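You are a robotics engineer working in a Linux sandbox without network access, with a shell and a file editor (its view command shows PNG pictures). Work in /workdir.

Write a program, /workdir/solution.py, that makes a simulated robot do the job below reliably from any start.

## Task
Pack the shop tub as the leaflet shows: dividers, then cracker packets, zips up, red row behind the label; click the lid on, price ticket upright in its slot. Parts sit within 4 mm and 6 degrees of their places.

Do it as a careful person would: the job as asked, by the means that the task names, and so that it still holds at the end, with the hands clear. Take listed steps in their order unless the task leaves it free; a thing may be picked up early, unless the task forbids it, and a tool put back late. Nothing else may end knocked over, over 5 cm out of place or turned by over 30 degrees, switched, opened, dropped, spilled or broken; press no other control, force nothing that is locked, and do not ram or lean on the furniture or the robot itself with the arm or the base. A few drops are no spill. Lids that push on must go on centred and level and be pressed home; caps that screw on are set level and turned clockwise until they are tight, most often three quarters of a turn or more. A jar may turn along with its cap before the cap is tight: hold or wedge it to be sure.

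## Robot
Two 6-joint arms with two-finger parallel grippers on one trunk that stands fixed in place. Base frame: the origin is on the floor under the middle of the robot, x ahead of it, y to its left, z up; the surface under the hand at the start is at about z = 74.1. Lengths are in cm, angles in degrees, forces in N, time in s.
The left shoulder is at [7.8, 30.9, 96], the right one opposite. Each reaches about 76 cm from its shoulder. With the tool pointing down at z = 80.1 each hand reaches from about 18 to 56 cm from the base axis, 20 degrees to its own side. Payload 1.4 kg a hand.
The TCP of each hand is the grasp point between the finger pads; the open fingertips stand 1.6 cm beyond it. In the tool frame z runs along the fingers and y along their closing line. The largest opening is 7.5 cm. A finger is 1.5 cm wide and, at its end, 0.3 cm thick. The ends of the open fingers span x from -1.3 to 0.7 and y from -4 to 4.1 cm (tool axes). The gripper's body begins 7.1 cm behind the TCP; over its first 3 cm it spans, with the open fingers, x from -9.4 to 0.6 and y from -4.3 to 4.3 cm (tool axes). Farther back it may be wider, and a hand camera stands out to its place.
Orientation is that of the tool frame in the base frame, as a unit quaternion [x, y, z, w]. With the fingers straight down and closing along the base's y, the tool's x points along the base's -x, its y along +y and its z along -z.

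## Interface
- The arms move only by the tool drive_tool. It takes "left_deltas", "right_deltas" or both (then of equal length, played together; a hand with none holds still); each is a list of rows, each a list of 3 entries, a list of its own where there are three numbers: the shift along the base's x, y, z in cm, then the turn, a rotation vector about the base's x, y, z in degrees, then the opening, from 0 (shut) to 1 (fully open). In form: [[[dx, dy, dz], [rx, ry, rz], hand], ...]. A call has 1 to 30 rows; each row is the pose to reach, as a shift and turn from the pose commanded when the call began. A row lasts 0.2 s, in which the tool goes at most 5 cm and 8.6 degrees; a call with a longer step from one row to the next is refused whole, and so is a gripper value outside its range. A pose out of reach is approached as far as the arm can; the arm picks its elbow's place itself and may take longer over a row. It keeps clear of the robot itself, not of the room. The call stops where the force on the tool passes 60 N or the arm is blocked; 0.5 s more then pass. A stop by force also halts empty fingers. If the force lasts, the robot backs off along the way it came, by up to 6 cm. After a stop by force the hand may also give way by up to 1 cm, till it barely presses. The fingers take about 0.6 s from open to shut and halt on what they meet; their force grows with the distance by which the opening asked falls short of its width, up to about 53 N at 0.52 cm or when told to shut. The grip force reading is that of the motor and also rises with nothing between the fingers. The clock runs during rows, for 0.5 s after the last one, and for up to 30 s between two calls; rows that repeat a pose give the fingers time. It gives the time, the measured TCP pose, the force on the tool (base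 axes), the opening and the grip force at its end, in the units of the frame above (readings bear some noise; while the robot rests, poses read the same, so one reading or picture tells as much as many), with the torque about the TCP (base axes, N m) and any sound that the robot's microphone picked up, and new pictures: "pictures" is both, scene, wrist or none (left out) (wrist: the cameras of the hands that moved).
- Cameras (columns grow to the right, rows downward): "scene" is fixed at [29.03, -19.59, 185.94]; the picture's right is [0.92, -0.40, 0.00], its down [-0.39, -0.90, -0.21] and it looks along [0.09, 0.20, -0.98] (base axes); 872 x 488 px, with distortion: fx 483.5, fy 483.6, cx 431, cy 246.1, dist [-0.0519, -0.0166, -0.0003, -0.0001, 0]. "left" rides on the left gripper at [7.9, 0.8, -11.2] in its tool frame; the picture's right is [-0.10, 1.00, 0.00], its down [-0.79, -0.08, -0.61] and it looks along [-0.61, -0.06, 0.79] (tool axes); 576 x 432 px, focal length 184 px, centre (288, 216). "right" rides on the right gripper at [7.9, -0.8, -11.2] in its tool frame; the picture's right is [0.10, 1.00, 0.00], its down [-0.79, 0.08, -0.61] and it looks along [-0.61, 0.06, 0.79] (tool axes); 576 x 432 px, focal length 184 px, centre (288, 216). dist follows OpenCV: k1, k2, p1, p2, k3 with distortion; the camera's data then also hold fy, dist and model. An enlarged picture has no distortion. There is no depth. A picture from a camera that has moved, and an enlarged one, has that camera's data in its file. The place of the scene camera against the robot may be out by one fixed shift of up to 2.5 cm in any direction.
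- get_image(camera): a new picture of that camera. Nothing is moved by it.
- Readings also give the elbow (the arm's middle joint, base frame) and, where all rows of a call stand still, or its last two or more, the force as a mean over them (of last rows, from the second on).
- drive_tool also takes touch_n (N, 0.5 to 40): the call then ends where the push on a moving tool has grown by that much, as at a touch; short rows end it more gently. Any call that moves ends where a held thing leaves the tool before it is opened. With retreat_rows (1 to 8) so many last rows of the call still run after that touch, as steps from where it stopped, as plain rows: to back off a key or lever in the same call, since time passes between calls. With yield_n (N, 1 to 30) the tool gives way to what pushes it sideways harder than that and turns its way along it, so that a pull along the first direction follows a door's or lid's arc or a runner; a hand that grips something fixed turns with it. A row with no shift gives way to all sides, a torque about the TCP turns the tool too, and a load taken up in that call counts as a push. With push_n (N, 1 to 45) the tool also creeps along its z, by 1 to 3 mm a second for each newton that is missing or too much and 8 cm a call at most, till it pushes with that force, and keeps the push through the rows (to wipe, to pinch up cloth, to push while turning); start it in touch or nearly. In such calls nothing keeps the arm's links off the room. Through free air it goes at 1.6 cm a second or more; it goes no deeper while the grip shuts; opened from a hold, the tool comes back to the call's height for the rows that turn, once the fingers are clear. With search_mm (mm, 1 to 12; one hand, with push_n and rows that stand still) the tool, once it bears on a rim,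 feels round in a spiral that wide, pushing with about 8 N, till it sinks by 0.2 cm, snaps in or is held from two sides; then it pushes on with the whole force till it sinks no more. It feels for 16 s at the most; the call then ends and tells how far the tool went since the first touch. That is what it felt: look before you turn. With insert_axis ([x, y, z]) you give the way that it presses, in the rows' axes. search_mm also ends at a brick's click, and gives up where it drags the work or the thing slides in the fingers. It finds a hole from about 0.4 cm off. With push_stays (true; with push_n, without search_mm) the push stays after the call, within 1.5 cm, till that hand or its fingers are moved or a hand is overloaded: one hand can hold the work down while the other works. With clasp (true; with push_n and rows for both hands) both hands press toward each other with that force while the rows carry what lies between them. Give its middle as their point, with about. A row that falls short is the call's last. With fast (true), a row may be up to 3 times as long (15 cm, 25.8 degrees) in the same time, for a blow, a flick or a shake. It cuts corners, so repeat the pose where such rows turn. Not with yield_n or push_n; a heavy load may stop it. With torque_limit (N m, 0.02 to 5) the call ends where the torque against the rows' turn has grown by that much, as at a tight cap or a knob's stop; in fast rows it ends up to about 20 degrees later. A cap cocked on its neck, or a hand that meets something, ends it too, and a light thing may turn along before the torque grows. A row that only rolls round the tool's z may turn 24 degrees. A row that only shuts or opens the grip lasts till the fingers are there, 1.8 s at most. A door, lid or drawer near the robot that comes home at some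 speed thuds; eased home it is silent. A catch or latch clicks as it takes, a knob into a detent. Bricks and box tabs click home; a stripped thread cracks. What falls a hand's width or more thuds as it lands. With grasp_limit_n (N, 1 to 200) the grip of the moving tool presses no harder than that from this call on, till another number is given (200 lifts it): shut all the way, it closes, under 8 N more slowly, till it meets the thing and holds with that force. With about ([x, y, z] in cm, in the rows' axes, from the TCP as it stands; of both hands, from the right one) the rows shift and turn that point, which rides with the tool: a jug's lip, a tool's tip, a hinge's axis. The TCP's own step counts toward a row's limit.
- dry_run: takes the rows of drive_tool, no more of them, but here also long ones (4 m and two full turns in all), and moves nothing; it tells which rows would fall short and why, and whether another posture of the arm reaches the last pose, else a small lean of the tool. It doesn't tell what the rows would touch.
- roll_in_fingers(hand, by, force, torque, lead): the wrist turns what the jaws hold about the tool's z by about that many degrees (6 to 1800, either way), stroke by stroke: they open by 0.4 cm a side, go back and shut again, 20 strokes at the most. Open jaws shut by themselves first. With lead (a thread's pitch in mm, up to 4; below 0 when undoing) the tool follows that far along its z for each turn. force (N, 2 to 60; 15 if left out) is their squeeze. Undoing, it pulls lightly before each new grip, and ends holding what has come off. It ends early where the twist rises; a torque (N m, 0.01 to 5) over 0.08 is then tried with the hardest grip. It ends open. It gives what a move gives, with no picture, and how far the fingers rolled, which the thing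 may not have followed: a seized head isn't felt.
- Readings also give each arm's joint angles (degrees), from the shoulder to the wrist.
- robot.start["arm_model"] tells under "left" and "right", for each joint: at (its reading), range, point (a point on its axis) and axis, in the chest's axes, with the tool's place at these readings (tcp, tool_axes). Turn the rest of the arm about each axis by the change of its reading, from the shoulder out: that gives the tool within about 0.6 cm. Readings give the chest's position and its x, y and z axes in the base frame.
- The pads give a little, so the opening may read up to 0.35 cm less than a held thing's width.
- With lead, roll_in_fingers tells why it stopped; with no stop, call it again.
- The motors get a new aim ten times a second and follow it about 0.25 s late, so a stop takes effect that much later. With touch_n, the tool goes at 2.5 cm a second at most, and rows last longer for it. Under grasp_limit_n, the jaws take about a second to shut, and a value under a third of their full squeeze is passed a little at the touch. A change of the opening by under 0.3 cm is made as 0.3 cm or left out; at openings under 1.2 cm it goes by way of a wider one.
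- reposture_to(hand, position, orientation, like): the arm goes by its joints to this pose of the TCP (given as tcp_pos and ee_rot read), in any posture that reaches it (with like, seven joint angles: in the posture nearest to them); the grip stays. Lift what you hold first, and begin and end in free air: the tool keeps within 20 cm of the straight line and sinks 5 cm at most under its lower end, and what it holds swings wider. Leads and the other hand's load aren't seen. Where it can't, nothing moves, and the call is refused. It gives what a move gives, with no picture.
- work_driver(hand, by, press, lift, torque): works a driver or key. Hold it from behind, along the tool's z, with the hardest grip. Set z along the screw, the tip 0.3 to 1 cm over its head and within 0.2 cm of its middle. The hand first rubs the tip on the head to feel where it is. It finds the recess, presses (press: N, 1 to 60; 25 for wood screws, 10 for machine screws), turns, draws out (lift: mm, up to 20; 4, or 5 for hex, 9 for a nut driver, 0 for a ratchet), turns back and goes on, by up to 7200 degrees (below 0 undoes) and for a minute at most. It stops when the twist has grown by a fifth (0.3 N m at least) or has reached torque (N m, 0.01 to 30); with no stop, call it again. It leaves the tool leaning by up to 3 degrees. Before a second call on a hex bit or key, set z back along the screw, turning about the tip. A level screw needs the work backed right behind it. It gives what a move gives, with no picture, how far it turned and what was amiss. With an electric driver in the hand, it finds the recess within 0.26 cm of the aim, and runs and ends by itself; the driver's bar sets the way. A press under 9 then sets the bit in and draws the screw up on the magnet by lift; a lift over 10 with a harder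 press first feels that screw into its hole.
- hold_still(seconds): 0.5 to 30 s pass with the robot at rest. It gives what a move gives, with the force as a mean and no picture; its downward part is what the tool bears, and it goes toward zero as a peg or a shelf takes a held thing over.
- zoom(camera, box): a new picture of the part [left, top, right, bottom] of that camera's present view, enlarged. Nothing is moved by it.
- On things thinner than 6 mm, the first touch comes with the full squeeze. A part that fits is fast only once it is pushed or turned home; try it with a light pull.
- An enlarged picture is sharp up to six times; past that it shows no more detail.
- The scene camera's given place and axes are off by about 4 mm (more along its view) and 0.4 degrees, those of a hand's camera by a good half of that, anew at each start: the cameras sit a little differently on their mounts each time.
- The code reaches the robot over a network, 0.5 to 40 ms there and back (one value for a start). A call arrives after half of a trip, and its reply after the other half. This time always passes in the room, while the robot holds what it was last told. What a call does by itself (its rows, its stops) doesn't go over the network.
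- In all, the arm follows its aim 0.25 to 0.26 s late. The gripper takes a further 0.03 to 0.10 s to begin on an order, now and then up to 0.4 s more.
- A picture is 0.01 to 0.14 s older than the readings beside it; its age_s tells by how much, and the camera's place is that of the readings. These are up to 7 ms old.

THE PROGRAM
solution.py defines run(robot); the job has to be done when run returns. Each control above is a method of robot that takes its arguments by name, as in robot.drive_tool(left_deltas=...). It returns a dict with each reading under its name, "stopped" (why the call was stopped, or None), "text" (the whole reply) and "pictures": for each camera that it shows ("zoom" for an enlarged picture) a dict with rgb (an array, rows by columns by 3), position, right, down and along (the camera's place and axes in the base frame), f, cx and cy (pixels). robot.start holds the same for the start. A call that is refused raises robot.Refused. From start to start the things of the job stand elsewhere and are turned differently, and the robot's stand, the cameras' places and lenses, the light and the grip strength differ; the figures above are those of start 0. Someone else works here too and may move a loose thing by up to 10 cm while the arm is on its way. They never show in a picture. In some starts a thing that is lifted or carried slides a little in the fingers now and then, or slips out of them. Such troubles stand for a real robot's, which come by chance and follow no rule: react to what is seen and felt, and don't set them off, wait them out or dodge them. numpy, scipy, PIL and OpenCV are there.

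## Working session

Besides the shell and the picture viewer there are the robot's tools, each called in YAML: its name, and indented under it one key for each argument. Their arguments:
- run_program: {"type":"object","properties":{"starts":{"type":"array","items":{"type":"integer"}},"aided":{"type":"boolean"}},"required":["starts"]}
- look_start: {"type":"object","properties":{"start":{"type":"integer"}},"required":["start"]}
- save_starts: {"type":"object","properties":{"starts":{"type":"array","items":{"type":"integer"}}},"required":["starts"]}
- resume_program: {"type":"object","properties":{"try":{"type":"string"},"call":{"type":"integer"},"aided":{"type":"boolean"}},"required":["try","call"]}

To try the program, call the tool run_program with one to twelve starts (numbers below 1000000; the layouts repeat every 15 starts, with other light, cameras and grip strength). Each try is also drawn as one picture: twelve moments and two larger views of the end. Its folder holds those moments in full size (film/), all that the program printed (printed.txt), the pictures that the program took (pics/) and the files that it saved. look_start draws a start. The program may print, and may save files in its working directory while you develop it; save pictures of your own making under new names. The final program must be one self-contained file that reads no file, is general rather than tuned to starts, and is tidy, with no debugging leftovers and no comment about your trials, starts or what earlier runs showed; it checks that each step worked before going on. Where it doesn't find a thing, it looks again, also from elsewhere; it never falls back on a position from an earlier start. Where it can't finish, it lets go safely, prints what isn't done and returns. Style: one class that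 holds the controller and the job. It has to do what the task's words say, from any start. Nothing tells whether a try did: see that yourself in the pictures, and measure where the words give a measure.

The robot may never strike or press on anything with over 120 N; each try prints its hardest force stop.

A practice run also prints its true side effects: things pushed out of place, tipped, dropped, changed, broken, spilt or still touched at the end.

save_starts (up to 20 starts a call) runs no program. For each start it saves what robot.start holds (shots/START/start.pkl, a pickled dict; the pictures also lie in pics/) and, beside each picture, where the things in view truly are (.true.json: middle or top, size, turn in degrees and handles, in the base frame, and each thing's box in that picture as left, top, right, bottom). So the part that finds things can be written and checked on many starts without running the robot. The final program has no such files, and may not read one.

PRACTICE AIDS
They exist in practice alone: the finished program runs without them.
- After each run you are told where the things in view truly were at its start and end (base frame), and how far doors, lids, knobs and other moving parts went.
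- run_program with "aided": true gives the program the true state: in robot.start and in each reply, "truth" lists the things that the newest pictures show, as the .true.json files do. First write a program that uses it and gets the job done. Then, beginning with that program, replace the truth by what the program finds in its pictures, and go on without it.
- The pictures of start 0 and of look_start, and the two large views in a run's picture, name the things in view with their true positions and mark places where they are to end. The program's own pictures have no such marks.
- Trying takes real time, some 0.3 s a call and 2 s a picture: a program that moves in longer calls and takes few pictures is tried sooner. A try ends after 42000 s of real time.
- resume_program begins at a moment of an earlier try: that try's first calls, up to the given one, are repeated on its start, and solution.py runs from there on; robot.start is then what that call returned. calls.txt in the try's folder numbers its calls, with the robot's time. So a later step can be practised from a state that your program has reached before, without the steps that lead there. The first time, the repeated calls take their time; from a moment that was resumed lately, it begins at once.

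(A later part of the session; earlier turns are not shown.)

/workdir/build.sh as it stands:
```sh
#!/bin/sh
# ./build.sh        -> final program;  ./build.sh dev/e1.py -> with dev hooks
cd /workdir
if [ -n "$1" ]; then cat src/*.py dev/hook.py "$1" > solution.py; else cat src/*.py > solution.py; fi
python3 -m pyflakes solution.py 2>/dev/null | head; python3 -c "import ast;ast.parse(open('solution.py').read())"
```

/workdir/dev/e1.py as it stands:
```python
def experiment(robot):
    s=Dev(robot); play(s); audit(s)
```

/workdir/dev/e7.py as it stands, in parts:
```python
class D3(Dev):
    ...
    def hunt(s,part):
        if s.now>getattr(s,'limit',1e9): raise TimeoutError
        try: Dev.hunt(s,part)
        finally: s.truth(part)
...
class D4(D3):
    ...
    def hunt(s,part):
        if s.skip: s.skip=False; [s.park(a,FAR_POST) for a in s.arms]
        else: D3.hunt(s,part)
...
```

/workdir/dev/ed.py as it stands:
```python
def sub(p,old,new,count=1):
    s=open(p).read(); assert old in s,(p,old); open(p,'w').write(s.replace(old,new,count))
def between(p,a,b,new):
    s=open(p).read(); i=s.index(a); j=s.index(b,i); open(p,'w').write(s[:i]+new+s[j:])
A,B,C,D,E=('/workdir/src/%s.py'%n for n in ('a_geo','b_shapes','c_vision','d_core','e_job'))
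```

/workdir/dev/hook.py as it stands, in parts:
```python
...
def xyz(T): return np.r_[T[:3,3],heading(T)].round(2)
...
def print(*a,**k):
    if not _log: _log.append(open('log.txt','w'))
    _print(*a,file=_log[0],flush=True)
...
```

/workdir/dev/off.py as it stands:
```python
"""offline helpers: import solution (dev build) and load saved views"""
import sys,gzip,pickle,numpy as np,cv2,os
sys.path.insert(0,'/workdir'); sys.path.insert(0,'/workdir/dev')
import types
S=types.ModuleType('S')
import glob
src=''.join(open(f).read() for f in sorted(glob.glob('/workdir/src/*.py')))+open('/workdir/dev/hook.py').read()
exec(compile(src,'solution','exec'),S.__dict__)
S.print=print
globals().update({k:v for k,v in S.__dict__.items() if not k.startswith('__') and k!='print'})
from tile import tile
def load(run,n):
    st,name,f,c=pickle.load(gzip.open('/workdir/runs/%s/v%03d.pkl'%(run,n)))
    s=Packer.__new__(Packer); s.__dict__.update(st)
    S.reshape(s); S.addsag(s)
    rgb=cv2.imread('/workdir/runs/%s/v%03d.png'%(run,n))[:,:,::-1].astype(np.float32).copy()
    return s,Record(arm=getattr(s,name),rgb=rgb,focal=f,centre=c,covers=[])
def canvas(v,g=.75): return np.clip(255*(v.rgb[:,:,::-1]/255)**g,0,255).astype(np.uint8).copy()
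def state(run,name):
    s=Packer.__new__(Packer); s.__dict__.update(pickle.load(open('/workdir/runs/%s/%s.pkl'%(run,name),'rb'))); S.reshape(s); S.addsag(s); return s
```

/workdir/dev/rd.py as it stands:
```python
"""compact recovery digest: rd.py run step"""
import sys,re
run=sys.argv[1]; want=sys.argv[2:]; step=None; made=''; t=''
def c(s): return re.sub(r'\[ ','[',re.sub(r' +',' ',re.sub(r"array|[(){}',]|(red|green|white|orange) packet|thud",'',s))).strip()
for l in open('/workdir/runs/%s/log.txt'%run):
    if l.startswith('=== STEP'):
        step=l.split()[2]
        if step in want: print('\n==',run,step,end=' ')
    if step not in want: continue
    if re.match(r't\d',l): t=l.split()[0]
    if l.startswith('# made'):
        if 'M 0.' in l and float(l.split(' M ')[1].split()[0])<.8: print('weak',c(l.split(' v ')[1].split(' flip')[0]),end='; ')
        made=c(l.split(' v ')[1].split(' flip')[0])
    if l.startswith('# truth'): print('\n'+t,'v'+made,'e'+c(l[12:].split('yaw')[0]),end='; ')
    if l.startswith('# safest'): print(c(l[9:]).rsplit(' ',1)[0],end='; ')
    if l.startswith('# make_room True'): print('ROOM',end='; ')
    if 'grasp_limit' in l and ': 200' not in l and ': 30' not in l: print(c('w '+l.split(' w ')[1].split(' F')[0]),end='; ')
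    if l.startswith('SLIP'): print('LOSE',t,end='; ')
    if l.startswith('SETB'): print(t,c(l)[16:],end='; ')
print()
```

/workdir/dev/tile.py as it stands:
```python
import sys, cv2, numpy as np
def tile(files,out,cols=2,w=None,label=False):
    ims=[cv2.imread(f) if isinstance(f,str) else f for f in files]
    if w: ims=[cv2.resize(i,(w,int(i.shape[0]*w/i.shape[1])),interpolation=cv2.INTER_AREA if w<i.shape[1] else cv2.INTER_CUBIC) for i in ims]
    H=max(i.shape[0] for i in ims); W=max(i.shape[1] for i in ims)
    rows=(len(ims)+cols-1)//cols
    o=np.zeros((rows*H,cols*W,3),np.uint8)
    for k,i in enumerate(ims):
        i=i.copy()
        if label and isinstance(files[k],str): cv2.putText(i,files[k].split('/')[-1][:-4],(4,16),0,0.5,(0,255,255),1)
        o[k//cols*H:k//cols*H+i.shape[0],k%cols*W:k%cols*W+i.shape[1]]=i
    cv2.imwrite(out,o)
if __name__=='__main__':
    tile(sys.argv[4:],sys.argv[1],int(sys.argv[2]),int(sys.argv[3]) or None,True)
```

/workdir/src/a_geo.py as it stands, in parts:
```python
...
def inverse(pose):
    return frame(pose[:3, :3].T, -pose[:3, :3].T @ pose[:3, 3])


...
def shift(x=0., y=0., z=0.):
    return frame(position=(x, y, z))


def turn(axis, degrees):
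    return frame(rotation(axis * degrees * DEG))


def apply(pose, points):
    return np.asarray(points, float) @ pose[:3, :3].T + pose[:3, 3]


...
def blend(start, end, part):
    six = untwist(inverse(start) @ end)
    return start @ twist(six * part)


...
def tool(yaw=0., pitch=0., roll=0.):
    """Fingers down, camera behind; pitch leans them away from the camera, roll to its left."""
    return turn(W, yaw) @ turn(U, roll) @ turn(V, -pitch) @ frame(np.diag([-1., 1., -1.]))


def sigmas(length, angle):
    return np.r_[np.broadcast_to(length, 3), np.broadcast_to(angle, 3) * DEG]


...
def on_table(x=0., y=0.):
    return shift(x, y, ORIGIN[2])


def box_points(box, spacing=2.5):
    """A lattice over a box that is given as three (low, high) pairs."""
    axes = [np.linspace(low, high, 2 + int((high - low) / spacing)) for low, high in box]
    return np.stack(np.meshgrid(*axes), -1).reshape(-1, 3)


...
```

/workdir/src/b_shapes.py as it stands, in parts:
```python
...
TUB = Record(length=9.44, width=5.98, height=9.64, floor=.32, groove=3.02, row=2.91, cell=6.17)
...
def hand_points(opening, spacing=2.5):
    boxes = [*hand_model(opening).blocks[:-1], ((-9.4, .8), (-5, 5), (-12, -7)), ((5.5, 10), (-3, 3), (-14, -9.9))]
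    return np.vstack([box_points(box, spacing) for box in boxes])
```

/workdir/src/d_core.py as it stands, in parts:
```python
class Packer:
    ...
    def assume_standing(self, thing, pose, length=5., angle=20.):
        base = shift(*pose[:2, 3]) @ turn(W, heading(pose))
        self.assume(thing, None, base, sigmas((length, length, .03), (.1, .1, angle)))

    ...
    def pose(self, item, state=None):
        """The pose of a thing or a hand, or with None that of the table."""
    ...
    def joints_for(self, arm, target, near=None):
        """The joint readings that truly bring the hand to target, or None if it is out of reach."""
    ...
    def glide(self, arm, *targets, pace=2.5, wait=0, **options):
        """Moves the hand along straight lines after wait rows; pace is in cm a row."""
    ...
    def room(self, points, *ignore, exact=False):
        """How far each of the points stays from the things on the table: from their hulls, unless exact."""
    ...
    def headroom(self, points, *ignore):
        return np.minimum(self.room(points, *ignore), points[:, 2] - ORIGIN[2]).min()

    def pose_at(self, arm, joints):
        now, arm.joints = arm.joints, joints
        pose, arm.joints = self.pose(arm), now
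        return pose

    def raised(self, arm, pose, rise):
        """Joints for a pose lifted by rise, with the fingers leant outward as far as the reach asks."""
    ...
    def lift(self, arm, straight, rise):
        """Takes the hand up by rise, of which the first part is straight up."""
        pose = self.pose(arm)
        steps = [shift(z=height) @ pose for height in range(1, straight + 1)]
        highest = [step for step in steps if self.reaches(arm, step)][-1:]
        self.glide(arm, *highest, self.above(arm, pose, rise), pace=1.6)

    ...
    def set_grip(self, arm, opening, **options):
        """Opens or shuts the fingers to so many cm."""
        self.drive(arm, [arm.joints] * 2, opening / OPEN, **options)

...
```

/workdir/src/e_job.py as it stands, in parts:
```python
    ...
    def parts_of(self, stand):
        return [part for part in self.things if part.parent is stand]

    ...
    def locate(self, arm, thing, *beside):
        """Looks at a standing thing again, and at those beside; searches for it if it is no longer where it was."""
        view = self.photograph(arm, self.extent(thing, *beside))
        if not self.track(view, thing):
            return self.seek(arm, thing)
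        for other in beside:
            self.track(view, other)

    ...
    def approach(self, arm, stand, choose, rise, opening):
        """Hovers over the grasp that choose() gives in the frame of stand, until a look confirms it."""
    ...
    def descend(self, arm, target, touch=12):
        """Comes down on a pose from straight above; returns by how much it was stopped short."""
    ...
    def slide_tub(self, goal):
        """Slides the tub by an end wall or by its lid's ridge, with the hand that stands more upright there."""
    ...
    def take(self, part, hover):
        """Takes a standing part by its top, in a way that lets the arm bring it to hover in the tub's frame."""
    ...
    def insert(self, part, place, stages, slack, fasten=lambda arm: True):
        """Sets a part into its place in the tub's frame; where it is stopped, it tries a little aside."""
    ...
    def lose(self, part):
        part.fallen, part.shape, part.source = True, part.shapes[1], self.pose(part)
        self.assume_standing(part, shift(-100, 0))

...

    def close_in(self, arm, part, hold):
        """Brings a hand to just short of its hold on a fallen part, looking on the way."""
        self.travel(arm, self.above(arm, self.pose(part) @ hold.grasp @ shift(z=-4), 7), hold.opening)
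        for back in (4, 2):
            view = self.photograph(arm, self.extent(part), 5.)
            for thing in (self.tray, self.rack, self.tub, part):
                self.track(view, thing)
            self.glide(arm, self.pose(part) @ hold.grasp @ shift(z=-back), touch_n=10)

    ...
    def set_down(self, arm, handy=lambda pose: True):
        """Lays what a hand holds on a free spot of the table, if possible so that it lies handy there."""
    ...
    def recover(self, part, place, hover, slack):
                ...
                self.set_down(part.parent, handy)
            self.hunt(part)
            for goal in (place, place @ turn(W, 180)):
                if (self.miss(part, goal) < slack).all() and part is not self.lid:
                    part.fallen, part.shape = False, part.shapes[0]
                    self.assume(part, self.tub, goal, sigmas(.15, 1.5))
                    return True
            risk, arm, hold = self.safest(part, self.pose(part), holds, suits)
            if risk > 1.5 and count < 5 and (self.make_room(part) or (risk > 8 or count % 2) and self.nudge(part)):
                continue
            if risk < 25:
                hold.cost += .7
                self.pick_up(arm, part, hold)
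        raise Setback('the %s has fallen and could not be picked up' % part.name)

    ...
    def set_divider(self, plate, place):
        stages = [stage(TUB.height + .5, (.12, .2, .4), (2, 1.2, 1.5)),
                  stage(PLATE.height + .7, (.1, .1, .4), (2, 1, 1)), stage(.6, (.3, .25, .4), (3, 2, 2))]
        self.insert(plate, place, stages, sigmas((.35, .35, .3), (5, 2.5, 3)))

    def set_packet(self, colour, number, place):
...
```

resume_program:
  try: "149_start206"
  call: 65
  aided: true

```text
start 206: the program ran to its end; ended at 146 s after 11 calls; force stops 0; side effects: none; picture: runs/151_start206/film.png
truly, at the start (base frame, cm): shop tub middle [54.2, 1.6, 77.8], turned -74.0 degrees; red cracker packet middle [50.9, -23.7, 77.8], turned -105.0 degrees; red cracker packet middle [61.6, -19.6, 77.8], turned -105.0 degrees; red cracker packet middle [44.8, -28.9, 77.8], turned -105.0 degrees; orange cracker packet middle [48.1, -16.1, 77.8], turned -105.0 degrees; orange cracker packet middle [58.3, -32.4, 77.8], turned -105.0 degrees; orange cracker packet middle [55.4, -24.9, 77.8], turned -105.0 degrees; green cracker packet middle [57.1, -18.5, 77.8], turned -105.0 degrees; green cracker packet middle [46.4, -22.5, 77.8], turned -105.0 degrees; green cracker packet middle [53.8, -31.3, 77.8], turned -105.0 degrees; white cracker packet middle [60.0, -26.0, 77.8], turned -105.0 degrees; white cracker packet middle [52.6, -17.3, 77.8], turned -105.0 degrees; white cracker packet middle [49.3, -30.1, 77.8], turned -105.0 degrees; short divider middle [36.8, 26.3, 76.3], turned -71.0 degrees; short divider middle [39.1, 27.0, 76.3], turned -71.0 degrees; long divider middle [41.4, 27.8, 76.3], turned -71.0 degrees
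truly, at the end (base frame, cm): shop tub middle [37.7, -0.6, 77.8], turned -89.0 degrees; red cracker packet middle [50.9, -23.7, 77.8], turned -105.0 degrees; red cracker packet middle [61.6, -19.6, 77.8], turned -105.0 degrees; red cracker packet middle [44.8, -28.9, 77.8], turned -105.0 degrees; orange cracker packet middle [48.1, -16.1, 77.8], turned -105.0 degrees; orange cracker packet middle [58.3, -32.4, 77.8], turned -105.0 degrees; orange cracker packet middle [55.4, -24.9, 77.8], turned -105.0 degrees; green cracker packet middle [57.1, -18.5, 77.8], turned -105.0 degrees; green cracker packet middle [46.4, -22.5, 77.8], turned -105.0 degrees; green cracker packet middle [53.8, -31.3, 77.8], turned -105.0 degrees; white cracker packet middle [60.0, -26.0, 77.8], turned -105.0 degrees; white cracker packet middle [52.6, -17.3, 77.8], turned -105.0 degrees; white cracker packet middle [49.3, -30.1, 77.8], turned -105.0 degrees; short divider middle [37.5, -3.4, 83.9], turned 1.0 degrees; short divider middle [39.2, 27.1, 76.3], turned -71.0 degrees; long divider middle [41.5, 27.8, 76.3], turned -71.0 degrees
resume (np.float64(29.930000000000017), '149_start206', 'slip65')
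real 16 s
```

View /workdir/runs/151_start206/hand.png

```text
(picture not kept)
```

```bash
cd /workdir; cat > /tmp/t5.py <<'EOF'
import sys; sys.path.insert(0,'/workdir/dev')
from off import *
runs={}
for f in sorted(glob.glob('/workdir/runs/*/s01.pkl')): r=f.split('/')[-2]; runs[int(r.split('start')[1])%15]=r
hp=np.vstack([hand_points(.2,1.5),box_points(((-9,0),(-4,4),(-26,-12)),2.5)])
for L,r in sorted(runs.items()):
    s=state(r,'s01'); arm=s.left; tub=s.tub; body=box_points(tub.hull); O=tub.origin
    g=shift(-(TUB.length-.1),2,TUB.height-.7)@tool(90,70); j0=s.joints_for(arm,O@g)
    pts=np.vstack([hp,apply(inverse(g),body)])
    line='L%d %s j0 %s clear %.1f'%(L,xyz(O).round(),None if j0 is None else j0.round(),s.headroom(apply(O@g,hp),tub))
    out=[]
    for h,x,y,yaw in product((4,6,8),(32,37),(-6,0,6),range(-180,180,15)):
        P=on_table(x,y)@shift(z=h)@turn(W,yaw)@turn(U,-135)@shift(0,-TUB.width,-TUB.height)
        c=s.headroom(apply(P@g,pts),tub)
        if c<2 or apply(P@g,pts)[:,0].min()<18: continue
        j=s.joints_for(arm,P@g)
        if j is not None and np.abs(arm.limits.T-j).min()>5: out.append((h,-np.abs(arm.limits.T-j).min().round(),x,y,yaw,j.round()))
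    out.sort(key=lambda o:o[:2])
    if out and j0 is not None:
        j1=s.raised(arm,O@g,7); path=[s.pose_at(arm,j) for j in np.linspace(j1,out[0][-1],12)]
        line+=' n%d %s path clear %.1f xmax %.0f'%(len(out),out[0],min(s.headroom(apply(p,pts),tub) for p in path),max(apply(p,pts)[:,0].max() for p in path)-apply(O,body)[:,0].max())
    print(line.replace('np.float64','').replace('array',''))
EOF
python3 /tmp/t5.py
```

```text
L0 [ 51.   4.  74. -78.] j0 [ 32.  37. 124. -44. 130.  15.] clear 2.9 n22 (6, (-28.0), 32, 6, -30, ([  7.,  48., 116.,  55.,  33.,  41.])) path clear -8.3 xmax -0
L1 [  56.    2.   74. -120.] j0 [ 18.  51.  97. -38.  77.  -8.] clear 2.2 n25 (6, (-26.0), 32, 6, -30, ([  7.,  48., 115.,  56.,  31.,  41.])) path clear -5.0 xmax -0
L2 [  53.   -7.   74. -110.] j0 [ 31.  48. 100. -38.  98.   1.] clear 2.9 n25 (6, (-27.0), 32, 6, -30, ([  6.,  46., 117.,  58.,  33.,  41.])) path clear -6.9 xmax -0
L3 [ 58.   5.  74. -95.] j0 [ 20.  44. 110. -44. 105.   8.] clear 1.3 n19 (6, (-30.0), 32, 6, -30, ([  6.,  45., 124.,  53.,  35.,  46.])) path clear -6.8 xmax -0
L4 [ 54.   7.  74. -72.] j0 [ 29.  37. 122. -43. 133.  16.] clear 1.8 n22 (6, (-28.0), 32, 6, -30, ([  7.,  46., 120.,  53.,  33.,  41.])) path clear -8.1 xmax -0
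L5 [  58.   -8.   74. -128.] j0 [ 24.  64.  67. -19.  77.  -5.] clear 2.9 n19 (6, (-26.0), 32, 6, -30, ([  4.,  46., 119.,  59.,  35.,  40.])) path clear -5.2 xmax -0
L6 [  58.   -6.   74. -117.] j0 [ 28.  52.  91. -38.  93.  -0.] clear 1.8 n26 (6, (-31.0), 32, 6, -30, ([  8.,  42., 124.,  48.,  36.,  45.])) path clear -5.9 xmax -0
L7 [ 52.   5.  74. -84.] j0 [ 30.  36. 130. -53. 125.  11.] clear 2.9 n21 (6, (-30.0), 32, 6, -30, ([  8.,  46., 122.,  49.,  35.,  44.])) path clear -7.7 xmax -0
L8 [  53.   -9.   74. -115.] j0 [ 33.  51.  96. -38. 100.   1.] clear 2.9 n28 (6, (-32.0), 32, 6, -30, ([  6.,  46., 122.,  53.,  37.,  42.])) path clear -6.6 xmax -0
L9 [ 57. -10.  74. -76.] j0 [ 43.  55.  84. -15. 143.  29.] clear 2.9 n25 (6, (-31.0), 32, 6, -30, ([  6.,  46., 123.,  53.,  36.,  44.])) path clear -8.8 xmax -0
L10 [ 55.  -2.  74. -88.] j0 [ 30.  47. 103. -32. 118.  14.] clear 2.9 n21 (6, (-21.0), 32, 0, -30, ([ 15.,  47., 112.,  53.,  26.,  60.])) path clear -6.8 xmax -0
L11 [ 54.   1.  74. -74.] j0 [ 35.  42. 115. -37. 137.  19.] clear 2.9 n14 (6, (-21.0), 32, -6, -45, ([26., 58., 93., 64., 32., 47.])) path clear -7.6 xmax -0
L12 [ 53.  12.  74. -79.] j0 [ 20.  31. 134. -53. 119.   9.] clear 2.9 n27 (6, (-29.0), 32, 6, -30, ([  7.,  43., 123.,  53.,  34.,  42.])) path clear -7.4 xmax -0
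L13 [ 52.  14.  74. -70.] j0 [ 21.  32. 136. -50. 128.  14.] clear 2.9 n19 (6, (-28.0), 32, 6, -30, ([  6.,  48., 118.,  57.,  33.,  41.])) path clear -7.7 xmax -0
L14 [ 56.  -9.  74. -86.] j0 [ 39.  53.  92. -28. 130.  17.] clear 2.9 n20 (6, (-29.0), 32, 6, -30, ([  6.,  48., 118.,  54.,  34.,  43.])) path clear -8.9 xmax -0
```

```bash
cd /workdir; cat > /tmp/t5.py <<'EOF'
import sys; sys.path.insert(0,'/workdir/dev')
from off import *
runs={}
for f in sorted(glob.glob('/workdir/runs/*/s01.pkl')): r=f.split('/')[-2]; runs[int(r.split('start')[1])%15]=r
hp=np.vstack([hand_points(.2,1.5),box_points(((-9,0),(-4,4),(-26,-12)),2.5)])
for L,r in sorted(runs.items()):
    s=state(r,'s01'); arm=s.left; tub=s.tub; body=box_points(tub.hull); 
    g=shift(-(TUB.length-.1),1.5,TUB.height-.7)@tool(90,70)
    pts=np.vstack([hp,apply(inverse(g),body)])
    line='L%d'%L
    for O,x,y in ((tub.origin,33,-2),(tub.origin,31,-4)):
        way=[shift(z=2)@O]+[on_table(xx,yy)@shift(z=13)@turn(W,yaw)@turn(U,-t)@shift(z=-TUB.height/2) for xx,yy,yaw,t in ((40,0,-90,50),(x+2,y,-65,90),(x,y,-35,135))]
        j=None; m=[]; c=[]
        for a,b in zip(way,way[1:]):
            mm,cc=99,99
            for k in np.linspace(0,1,9):
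                P=blend(a@g,b@g,k); jj=s.joints_for(arm,P,j)
                if jj is None: mm=-1; continue
                j=jj; mm=min(mm,np.abs(arm.limits.T-j).min()); cc=min(cc,s.headroom(apply(P,pts),tub))
            m.append(round(mm)); c.append(round(float(cc),1))
        lip=apply(way[-1],(0,TUB.width,TUB.height+8)); lip[2]=75
        line+=' | %s %s land %s room %.0f'%(m,c,lip[:2].round(),s.room(lip[None],tub)[0])
    print(line,j.round())
EOF
python3 /tmp/t5.py
```

```text
L0 | [40, 15, 15] [1.8, 5.3, 3.4] land [36.  2.] room 21 | [40, 17, 17] [1.8, 5.3, 3.5] land [34. -0.] room 21 [ 24.  48. 113.  40.  26.  63.]
L1 | [40, 14, 14] [2.0, 5.3, 3.5] land [36.  2.] room 19 | [40, 17, 17] [2.0, 5.3, 3.5] land [34. -0.] room 21 [ 24.  48. 112.  41.  24.  63.]
L2 | [38, 13, 13] [2.0, 5.3, 3.5] land [36.  2.] room 15 | [38, 16, 16] [2.0, 5.3, 3.5] land [34. -0.] room 16 [ 25.  46. 114.  41.  25.  64.]
L3 | [41, 17, 17] [-0.5, 0.7, 2.6] land [36.  2.] room 11 | [41, 20, 20] [-0.5, 0.9, 3.5] land [34. -0.] room 12 [ 27.  43. 122.  32.  27.  74.]
L4 | [41, 17, 17] [1.4, 5.3, 2.5] land [36.  2.] room 14 | [41, 20, 20] [1.4, 5.3, 3.5] land [34. -0.] room 16 [ 26.  46. 116.  35.  26.  65.]
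L5 | [37, 12, 12] [2.0, 3.4, 2.1] land [36.  2.] room 14 | [37, 15, 15] [2.0, 3.4, 3.0] land [34. -0.] room 17 [ 24.  45. 116.  42.  26.  65.]
L6 | [44, 21, 21] [1.9, 4.7, 3.5] land [36.  2.] room 12 | [44, 23, 23] [1.9, 4.7, 3.5] land [34. -0.] room 15 [ 28.  41. 122.  28.  29.  72.]
L7 | [35, 20, 20] [1.9, 1.6, 1.3] land [36.  2.] room 12 | [35, 22, 22] [1.9, 0.8, 0.8] land [34. -0.] room 10 [ 27.  45. 119.  31.  28.  69.]
L8 | [41, 17, 17] [2.0, 5.3, 3.5] land [36.  2.] room 24 | [41, 20, 20] [2.0, 5.3, 3.5] land [34. -0.] room 22 [ 26.  45. 119.  34.  30.  68.]
L9 | [31, 17, 17] [0.2, 3.9, 3.5] land [36.  2.] room 12 | [31, 20, 20] [0.2, 4.0, 3.5] land [34. -0.] room 15 [ 27.  44. 120.  33.  28.  71.]
L10 | [33, 6, 6] [2.0, 5.2, 3.5] land [36.  2.] room 19 | [33, 9, 9] [2.0, 4.7, 3.5] land [34. -0.] room 16 [ 22.  49. 107.  52.  25.  64.]
L11 | [37, 17, 17] [1.7, 3.7, 2.0] land [36.  2.] room 14 | [37, 20, 20] [1.7, 3.5, 3.0] land [34. -0.] room 16 [ 25.  48. 115.  36.  27.  65.]
L12 | [36, 17, 17] [-0.5, 1.9, 3.5] land [36.  2.] room 13 | [36, 19, 19] [-0.5, 2.1, 3.5] land [34. -0.] room 14 [ 27.  43. 120.  34.  27.  67.]
L13 | [35, 13, 13] [-0.9, 1.2, 3.5] land [36.  2.] room 12 | [35, 16, 16] [-0.9, 1.4, 3.5] land [34. -0.] room 14 [ 25.  47. 115.  40.  26.  64.]
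L14 | [41, 16, 16] [1.9, 5.3, 2.5] land [36.  2.] room 15 | [41, 19, 19] [1.9, 5.3, 3.5] land [34. -0.] room 16 [ 25.  47. 115.  38.  27.  67.]
```

```bash
cd /workdir; cat > /tmp/ed4.py <<'EOF'
import sys; sys.path.insert(0,'/workdir/dev')
from ed import *
sub(E,'''    def close_in(self''','''    def tip_out(self, part):
        """Tips the tub, low over the packing place, so that a divider that lies on its floor slides out."""
        arm, tub = self.left, self.tub
        for plate in self.parts_of(tub):
            self.take(plate, plate.base)
            self.set_down(arm, lambda pose: pose[0, 3] < 40 and abs(pose[1, 3]) > 15)
            self.hunt(plate)
        self.lose(part)
        self.slide_tub(tub.origin)
        grasp = self.approach(arm, tub, lambda: shift(.1 - TUB.length, 1.5, TUB.height - .7) @ tool(90, 70), 5., 2.6)
        start = self.pose(tub)
        points = np.vstack([box_points(tub.hull), apply(grasp, hand_points(0))])
        ways = [[on_table(x, y) @ shift(z=z) @ turn(W, yaw) @ turn(U, -tilt) @ shift(z=-TUB.height / 2)
                 for x, z, yaw, tilt in ((38, 17, -90, 50), (33, 13, -65, 90), (31, 12, -35, 137))]
                for y in (-3, 0, 3, -6)]
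        way = max(ways, key=lambda way: min(3, *(self.room(apply(pose, points), tub).min() for pose in way)))
        way = [pose @ grasp for pose in (shift(z=10) @ start, *way)]
        part.source = start
        if self.descend(arm, start @ grasp) < .5:
            self.set_grip(arm, 0, grasp_limit_n=40)
            with suppress(Setback):
                self.glide(arm, *way, *[way[-1]] * 5, pace=1.6)
                part.source = self.site
                self.glide(arm, *way[::-1], pace=1.6)
            self.descend(arm, start @ grasp, 8)
            self.set_grip(arm, 2.6)
            self.assume_standing(tub, start, 1., 6.)
        self.lift(arm, 3, 9)
        self.locate(arm, tub)

    def close_in(self''')
sub(E,'''            if risk > 1.5 and count < 5 and (self.make_room''','''            middle = apply(inverse(self.pose(self.tub)) @ self.pose(part), part.hull.mean(1))
            if risk + count > 1.5 and part.name == 'short divider' and (np.abs(middle) < (TUB.length, TUB.width, 4)).all():
                self.tip_out(part)
                continue
            if risk > 1.5 and count < 5 and (self.make_room''')
sub(E,'''        self.insert(plate, place, stages, sigmas((.35, .35, .3), (5, 2.5, 3)))
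''','''        plate.place = place
        self.insert(plate, place, stages, sigmas((.35, .35, .3), (5, 2.5, 3)))
        for other in self.shorts:
            if other.fallen:  # it was laid aside to tip the tub
                self.set_divider(other, other.place)
''')
EOF
python3 /tmp/ed4.py; sed -i 's/^LIMIT=.*/LIMIT=900/' dev/e7.py; ./build.sh dev/e7.py
```

```text
(no output)
```

resume_program:
  try: "150_start206"
  call: 109
  aided: true

```text
start 206: the program ran to its end; ended at 589 s after 160 calls; force stops 0; side effects: none; picture: runs/152_start206/film.png
truly, at the start (base frame, cm): shop tub middle [54.2, 1.6, 77.8], turned -74.0 degrees; red cracker packet middle [50.9, -23.7, 77.8], turned -105.0 degrees; red cracker packet middle [61.6, -19.6, 77.8], turned -105.0 degrees; red cracker packet middle [44.8, -28.9, 77.8], turned -105.0 degrees; orange cracker packet middle [48.1, -16.1, 77.8], turned -105.0 degrees; orange cracker packet middle [58.3, -32.4, 77.8], turned -105.0 degrees; orange cracker packet middle [55.4, -24.9, 77.8], turned -105.0 degrees; green cracker packet middle [57.1, -18.5, 77.8], turned -105.0 degrees; green cracker packet middle [46.4, -22.5, 77.8], turned -105.0 degrees; green cracker packet middle [53.8, -31.3, 77.8], turned -105.0 degrees; white cracker packet middle [60.0, -26.0, 77.8], turned -105.0 degrees; white cracker packet middle [52.6, -17.3, 77.8], turned -105.0 degrees; white cracker packet middle [49.3, -30.1, 77.8], turned -105.0 degrees; short divider middle [36.8, 26.3, 76.3], turned -71.0 degrees; short divider middle [39.1, 27.0, 76.3], turned -71.0 degrees; long divider middle [41.4, 27.8, 76.3], turned -71.0 degrees
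truly, at the end (base frame, cm): shop tub middle [37.8, -0.2, 77.8], turned -89.0 degrees; red cracker packet middle [50.9, -23.7, 77.8], turned -105.0 degrees; red cracker packet middle [61.6, -19.6, 77.8], turned -105.0 degrees; red cracker packet middle [44.8, -28.9, 77.8], turned -105.0 degrees; orange cracker packet middle [48.1, -16.1, 77.8], turned -105.0 degrees; orange cracker packet middle [58.3, -32.4, 77.8], turned -105.0 degrees; orange cracker packet middle [55.4, -24.9, 77.8], turned -105.0 degrees; green cracker packet middle [57.1, -18.5, 77.8], turned -105.0 degrees; green cracker packet middle [46.4, -22.5, 77.8], turned -105.0 degrees; green cracker packet middle [53.8, -31.3, 77.8], turned -105.0 degrees; white cracker packet middle [60.0, -26.0, 77.8], turned -105.0 degrees; white cracker packet middle [52.6, -17.3, 77.8], turned -105.0 degrees; white cracker packet middle [49.3, -30.1, 77.8], turned -105.0 degrees; short divider middle [37.9, -3.2, 76.1], turned 1.0 degrees; short divider middle [39.2, 27.1, 76.3], turned -71.0 degrees; long divider middle [41.5, 27.8, 76.3], turned -71.0 degrees
resume (np.float64(55.34), '150_start206', 'hunted109')

AUDIT pac12 35.35 y16 t0; div3 28.99 y18 t0;
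real 358 s
```

```bash
cd /workdir; grep -v "^  v\|miss" runs/152_start206/log.txt | cut -c1-170 | head -30; python3 dev/rd.py 152_start206 2 | cut -c1-250
```

```text
resume (np.float64(55.34), '150_start206', 'hunted109')
=== STEP 2 short divider
t256.2 l [ 27.95  46.91 106.  ] err [-0.05 -0.09  0.   -0.19  0.05  0.45] w 1.2 g 0.1 F [-0.5 -0.3 -1.3]   
# safest risk 76.9 ('left', 'cost 1.45 op 6.3', array([ 4.8, -1.7,  2.6]), 'z', array([-0.04, -0.26, -0.97])) 9s
SLIP at step 2 short divider t 256.2 [37.55 -1.7  74.1  80.2 ]
NoneType: None

SAVED slip116 t 256.2 call 116
t265.7 r [ 28.03 -25.08 106.06] err [ 0.03 -0.07  0.05 -0.2   0.43 -0.22] w 1.18 g 0.1 F [ 0.2 -0.7  1.1]   
t270.6 l [36.92  8.33 87.92] err [ 0.02 -0.01 -0.02  0.03  0.32 -0.01] w 2.59 g 0.0 F [0.5 0.6 0.3]   
t272.4 l [36.83  8.35 85.45] err [-0.03 -0.02  0.06  0.05 -0.1  -0.14] w 2.59 g 0.0 F [0.  0.3 0. ]   
t273.9 l [36.88  8.33 82.83] err [-0.01 -0.02 -0.09  0.14 -0.   -0.15] w 2.59 g 0.1 F [0.2 0.2 0.2] {'touch_n': 12}  
t275.7 l [36.92  8.32 82.83] err [ 0.04 -0.01  0.   -0.   -0.13 -0.  ] w 0.24 g 26.4 F [ 0.4 -0.4  0.7] {'grasp_limit_n': 30}  
t279.9 l [51.76 10.59 82.85] err [-0.02  0.22 -0.08  0.16  0.25  0.04] w 0.26 g 26.3 F [-0.6  1.1 -0.9]   
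t281.0 l [51.81 10.51 82.79] err [ 0.05 -0.07 -0.05 -0.07 -0.35 -0.02] w 2.66 g 0.0 F [ 0.1 -0.2  0.2]   
t282.7 l [51.89 10.51 91.83] err [ 0.08 -0.    0.03 -0.07 -0.18  0.08] w 2.66 g 0.0 F [-3.3  1.   0.2]   
t290.9 l [53.23 11.08 87.94] err [ 0.03  0.03  0.1   0.35 -0.37 -0.36] w 2.66 g 0.0 F [0.  0.6 0.8]   
t292.3 l [53.17 11.1  85.52] err [-0.05  0.07  0.07  0.15  0.36  0.18] w 2.66 g 0.0 F [0.1 0.4 1.6]   
t293.8 l [53.23 10.99 82.91] err [ 0.01 -0.03 -0.04 -0.11 -0.01  0.14] w 2.66 g 0.0 F [-0.2  0.2  0.8] {'touch_n': 12}  
t295.9 l [53.27 10.92 83.  ] err [ 0.04 -0.06  0.09 -0.26 -0.45  0.04] w 0.22 g 34.3 F [ 0.6 -0.2  0.4] {'grasp_limit_n': 40}  
t308.3 l [24.21  3.65 81.92] err [-0.1  -0.1  -0.05  0.45 -0.07  0.07] w 0.22 g 34.4 F [-0.2  0.3 -0.1]   
t318.5 l [53.23 10.95 92.96] err [ 0.01 -0.09  0.01  0.02 -0.05 -0.78] w 0.22 g 34.2 F [ 0.2 -0.1  0. ]   
t319.8 l [53.18 11.07 85.42] err [-0.04  0.03 -0.01  0.28  0.22 -0.01] w 0.22 g 34.2 F [-0.5  0.6 -0.2]   
t321.3 l [53.27 11.   83.03] err [ 0.04 -0.03  0.09 -0.27 -0.28  0.25] w 0.22 g 34.2 F [-0.6 -0.5  0. ] {'touch_n': 8}  
t322.6 l [53.31 10.97 83.07] err [ 0.04 -0.03  0.04 -0.05 -0.33 -0.06] w 2.62 g 0.1 F [-0.1 -0.1  0.6]   
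t324.4 l [53.47 10.92 92.12] err [ 0.15 -0.04  0.05 -0.42 -0.47  0.07] w 2.62 g 0.1 F [ 0.9  0.9 -1.3]   
t327.4 r [ 28.04 -46.85 105.96] err [ 0.    0.07  0.   -0.29 -0.51  0.5 ] w 1.18 g 0.1 F [0.3 0.5 0. ]   
t332.3 l [32.92  4.81 98.32] err [ 0.09  0.01  0.07  0.04 -0.17 -0.17] w 7.5 g 0.0 F [ 1.  -1.   1.4]   
t333.1 l [32.82  4.81 98.26] err [-0.1  -0.   -0.06 -0.02  0.11 -0.02] w 7.5 g 0.1 F [ 0.1  0.1 -0.6]   
t334.8 l [30.2   7.18 98.24] err [-0.02  0.   -0.04 -0.04  0.12  0.09] w 7.5 g 0.1 F [ 1.1 -1.3  0. ]   

== 152_start206 2 risk 76.9 left cost 1.45 op 6.3 [4.8 -1.7 2.6] z [-0.04 -0.26 -0.97]; LOSE t256.2; w 0.22 g 34.3; risk 0.0 left cost 1.00 op 1.9 [-0. 0. 0.3] z [-0.01 0. -1. ]; 
```

View /workdir/runs/152_start206/film.png

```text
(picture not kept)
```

```bash
cd /workdir && ls && du -sh . && wc -l src/* && awk 'length>120 {print FILENAME": "FNR}' src/*.py; cat build.sh
```

```text
build.sh
dev
final_148.py
pics
runs
shots
solution.py
src
src_bak11
src_bak12
src_bak13
src_bak14
src_bak15
src_bak16
start0
4.3G	.
   145 src/a_geo.py
   174 src/b_shapes.py
   305 src/c_vision.py
   472 src/d_core.py
   945 src/e_job.py
    16 src/z_end.py
  2057 total
src/e_job.py: 837
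#!/bin/sh
# ./build.sh        -> final program;  ./build.sh dev/e1.py -> with dev hooks
cd /workdir
if [ -n "$1" ]; then cat src/*.py dev/hook.py "$1" > solution.py; else cat src/*.py > solution.py; fi
python3 -m pyflakes solution.py 2>/dev/null | head; python3 -c "import ast;ast.parse(open('solution.py').read())"
```

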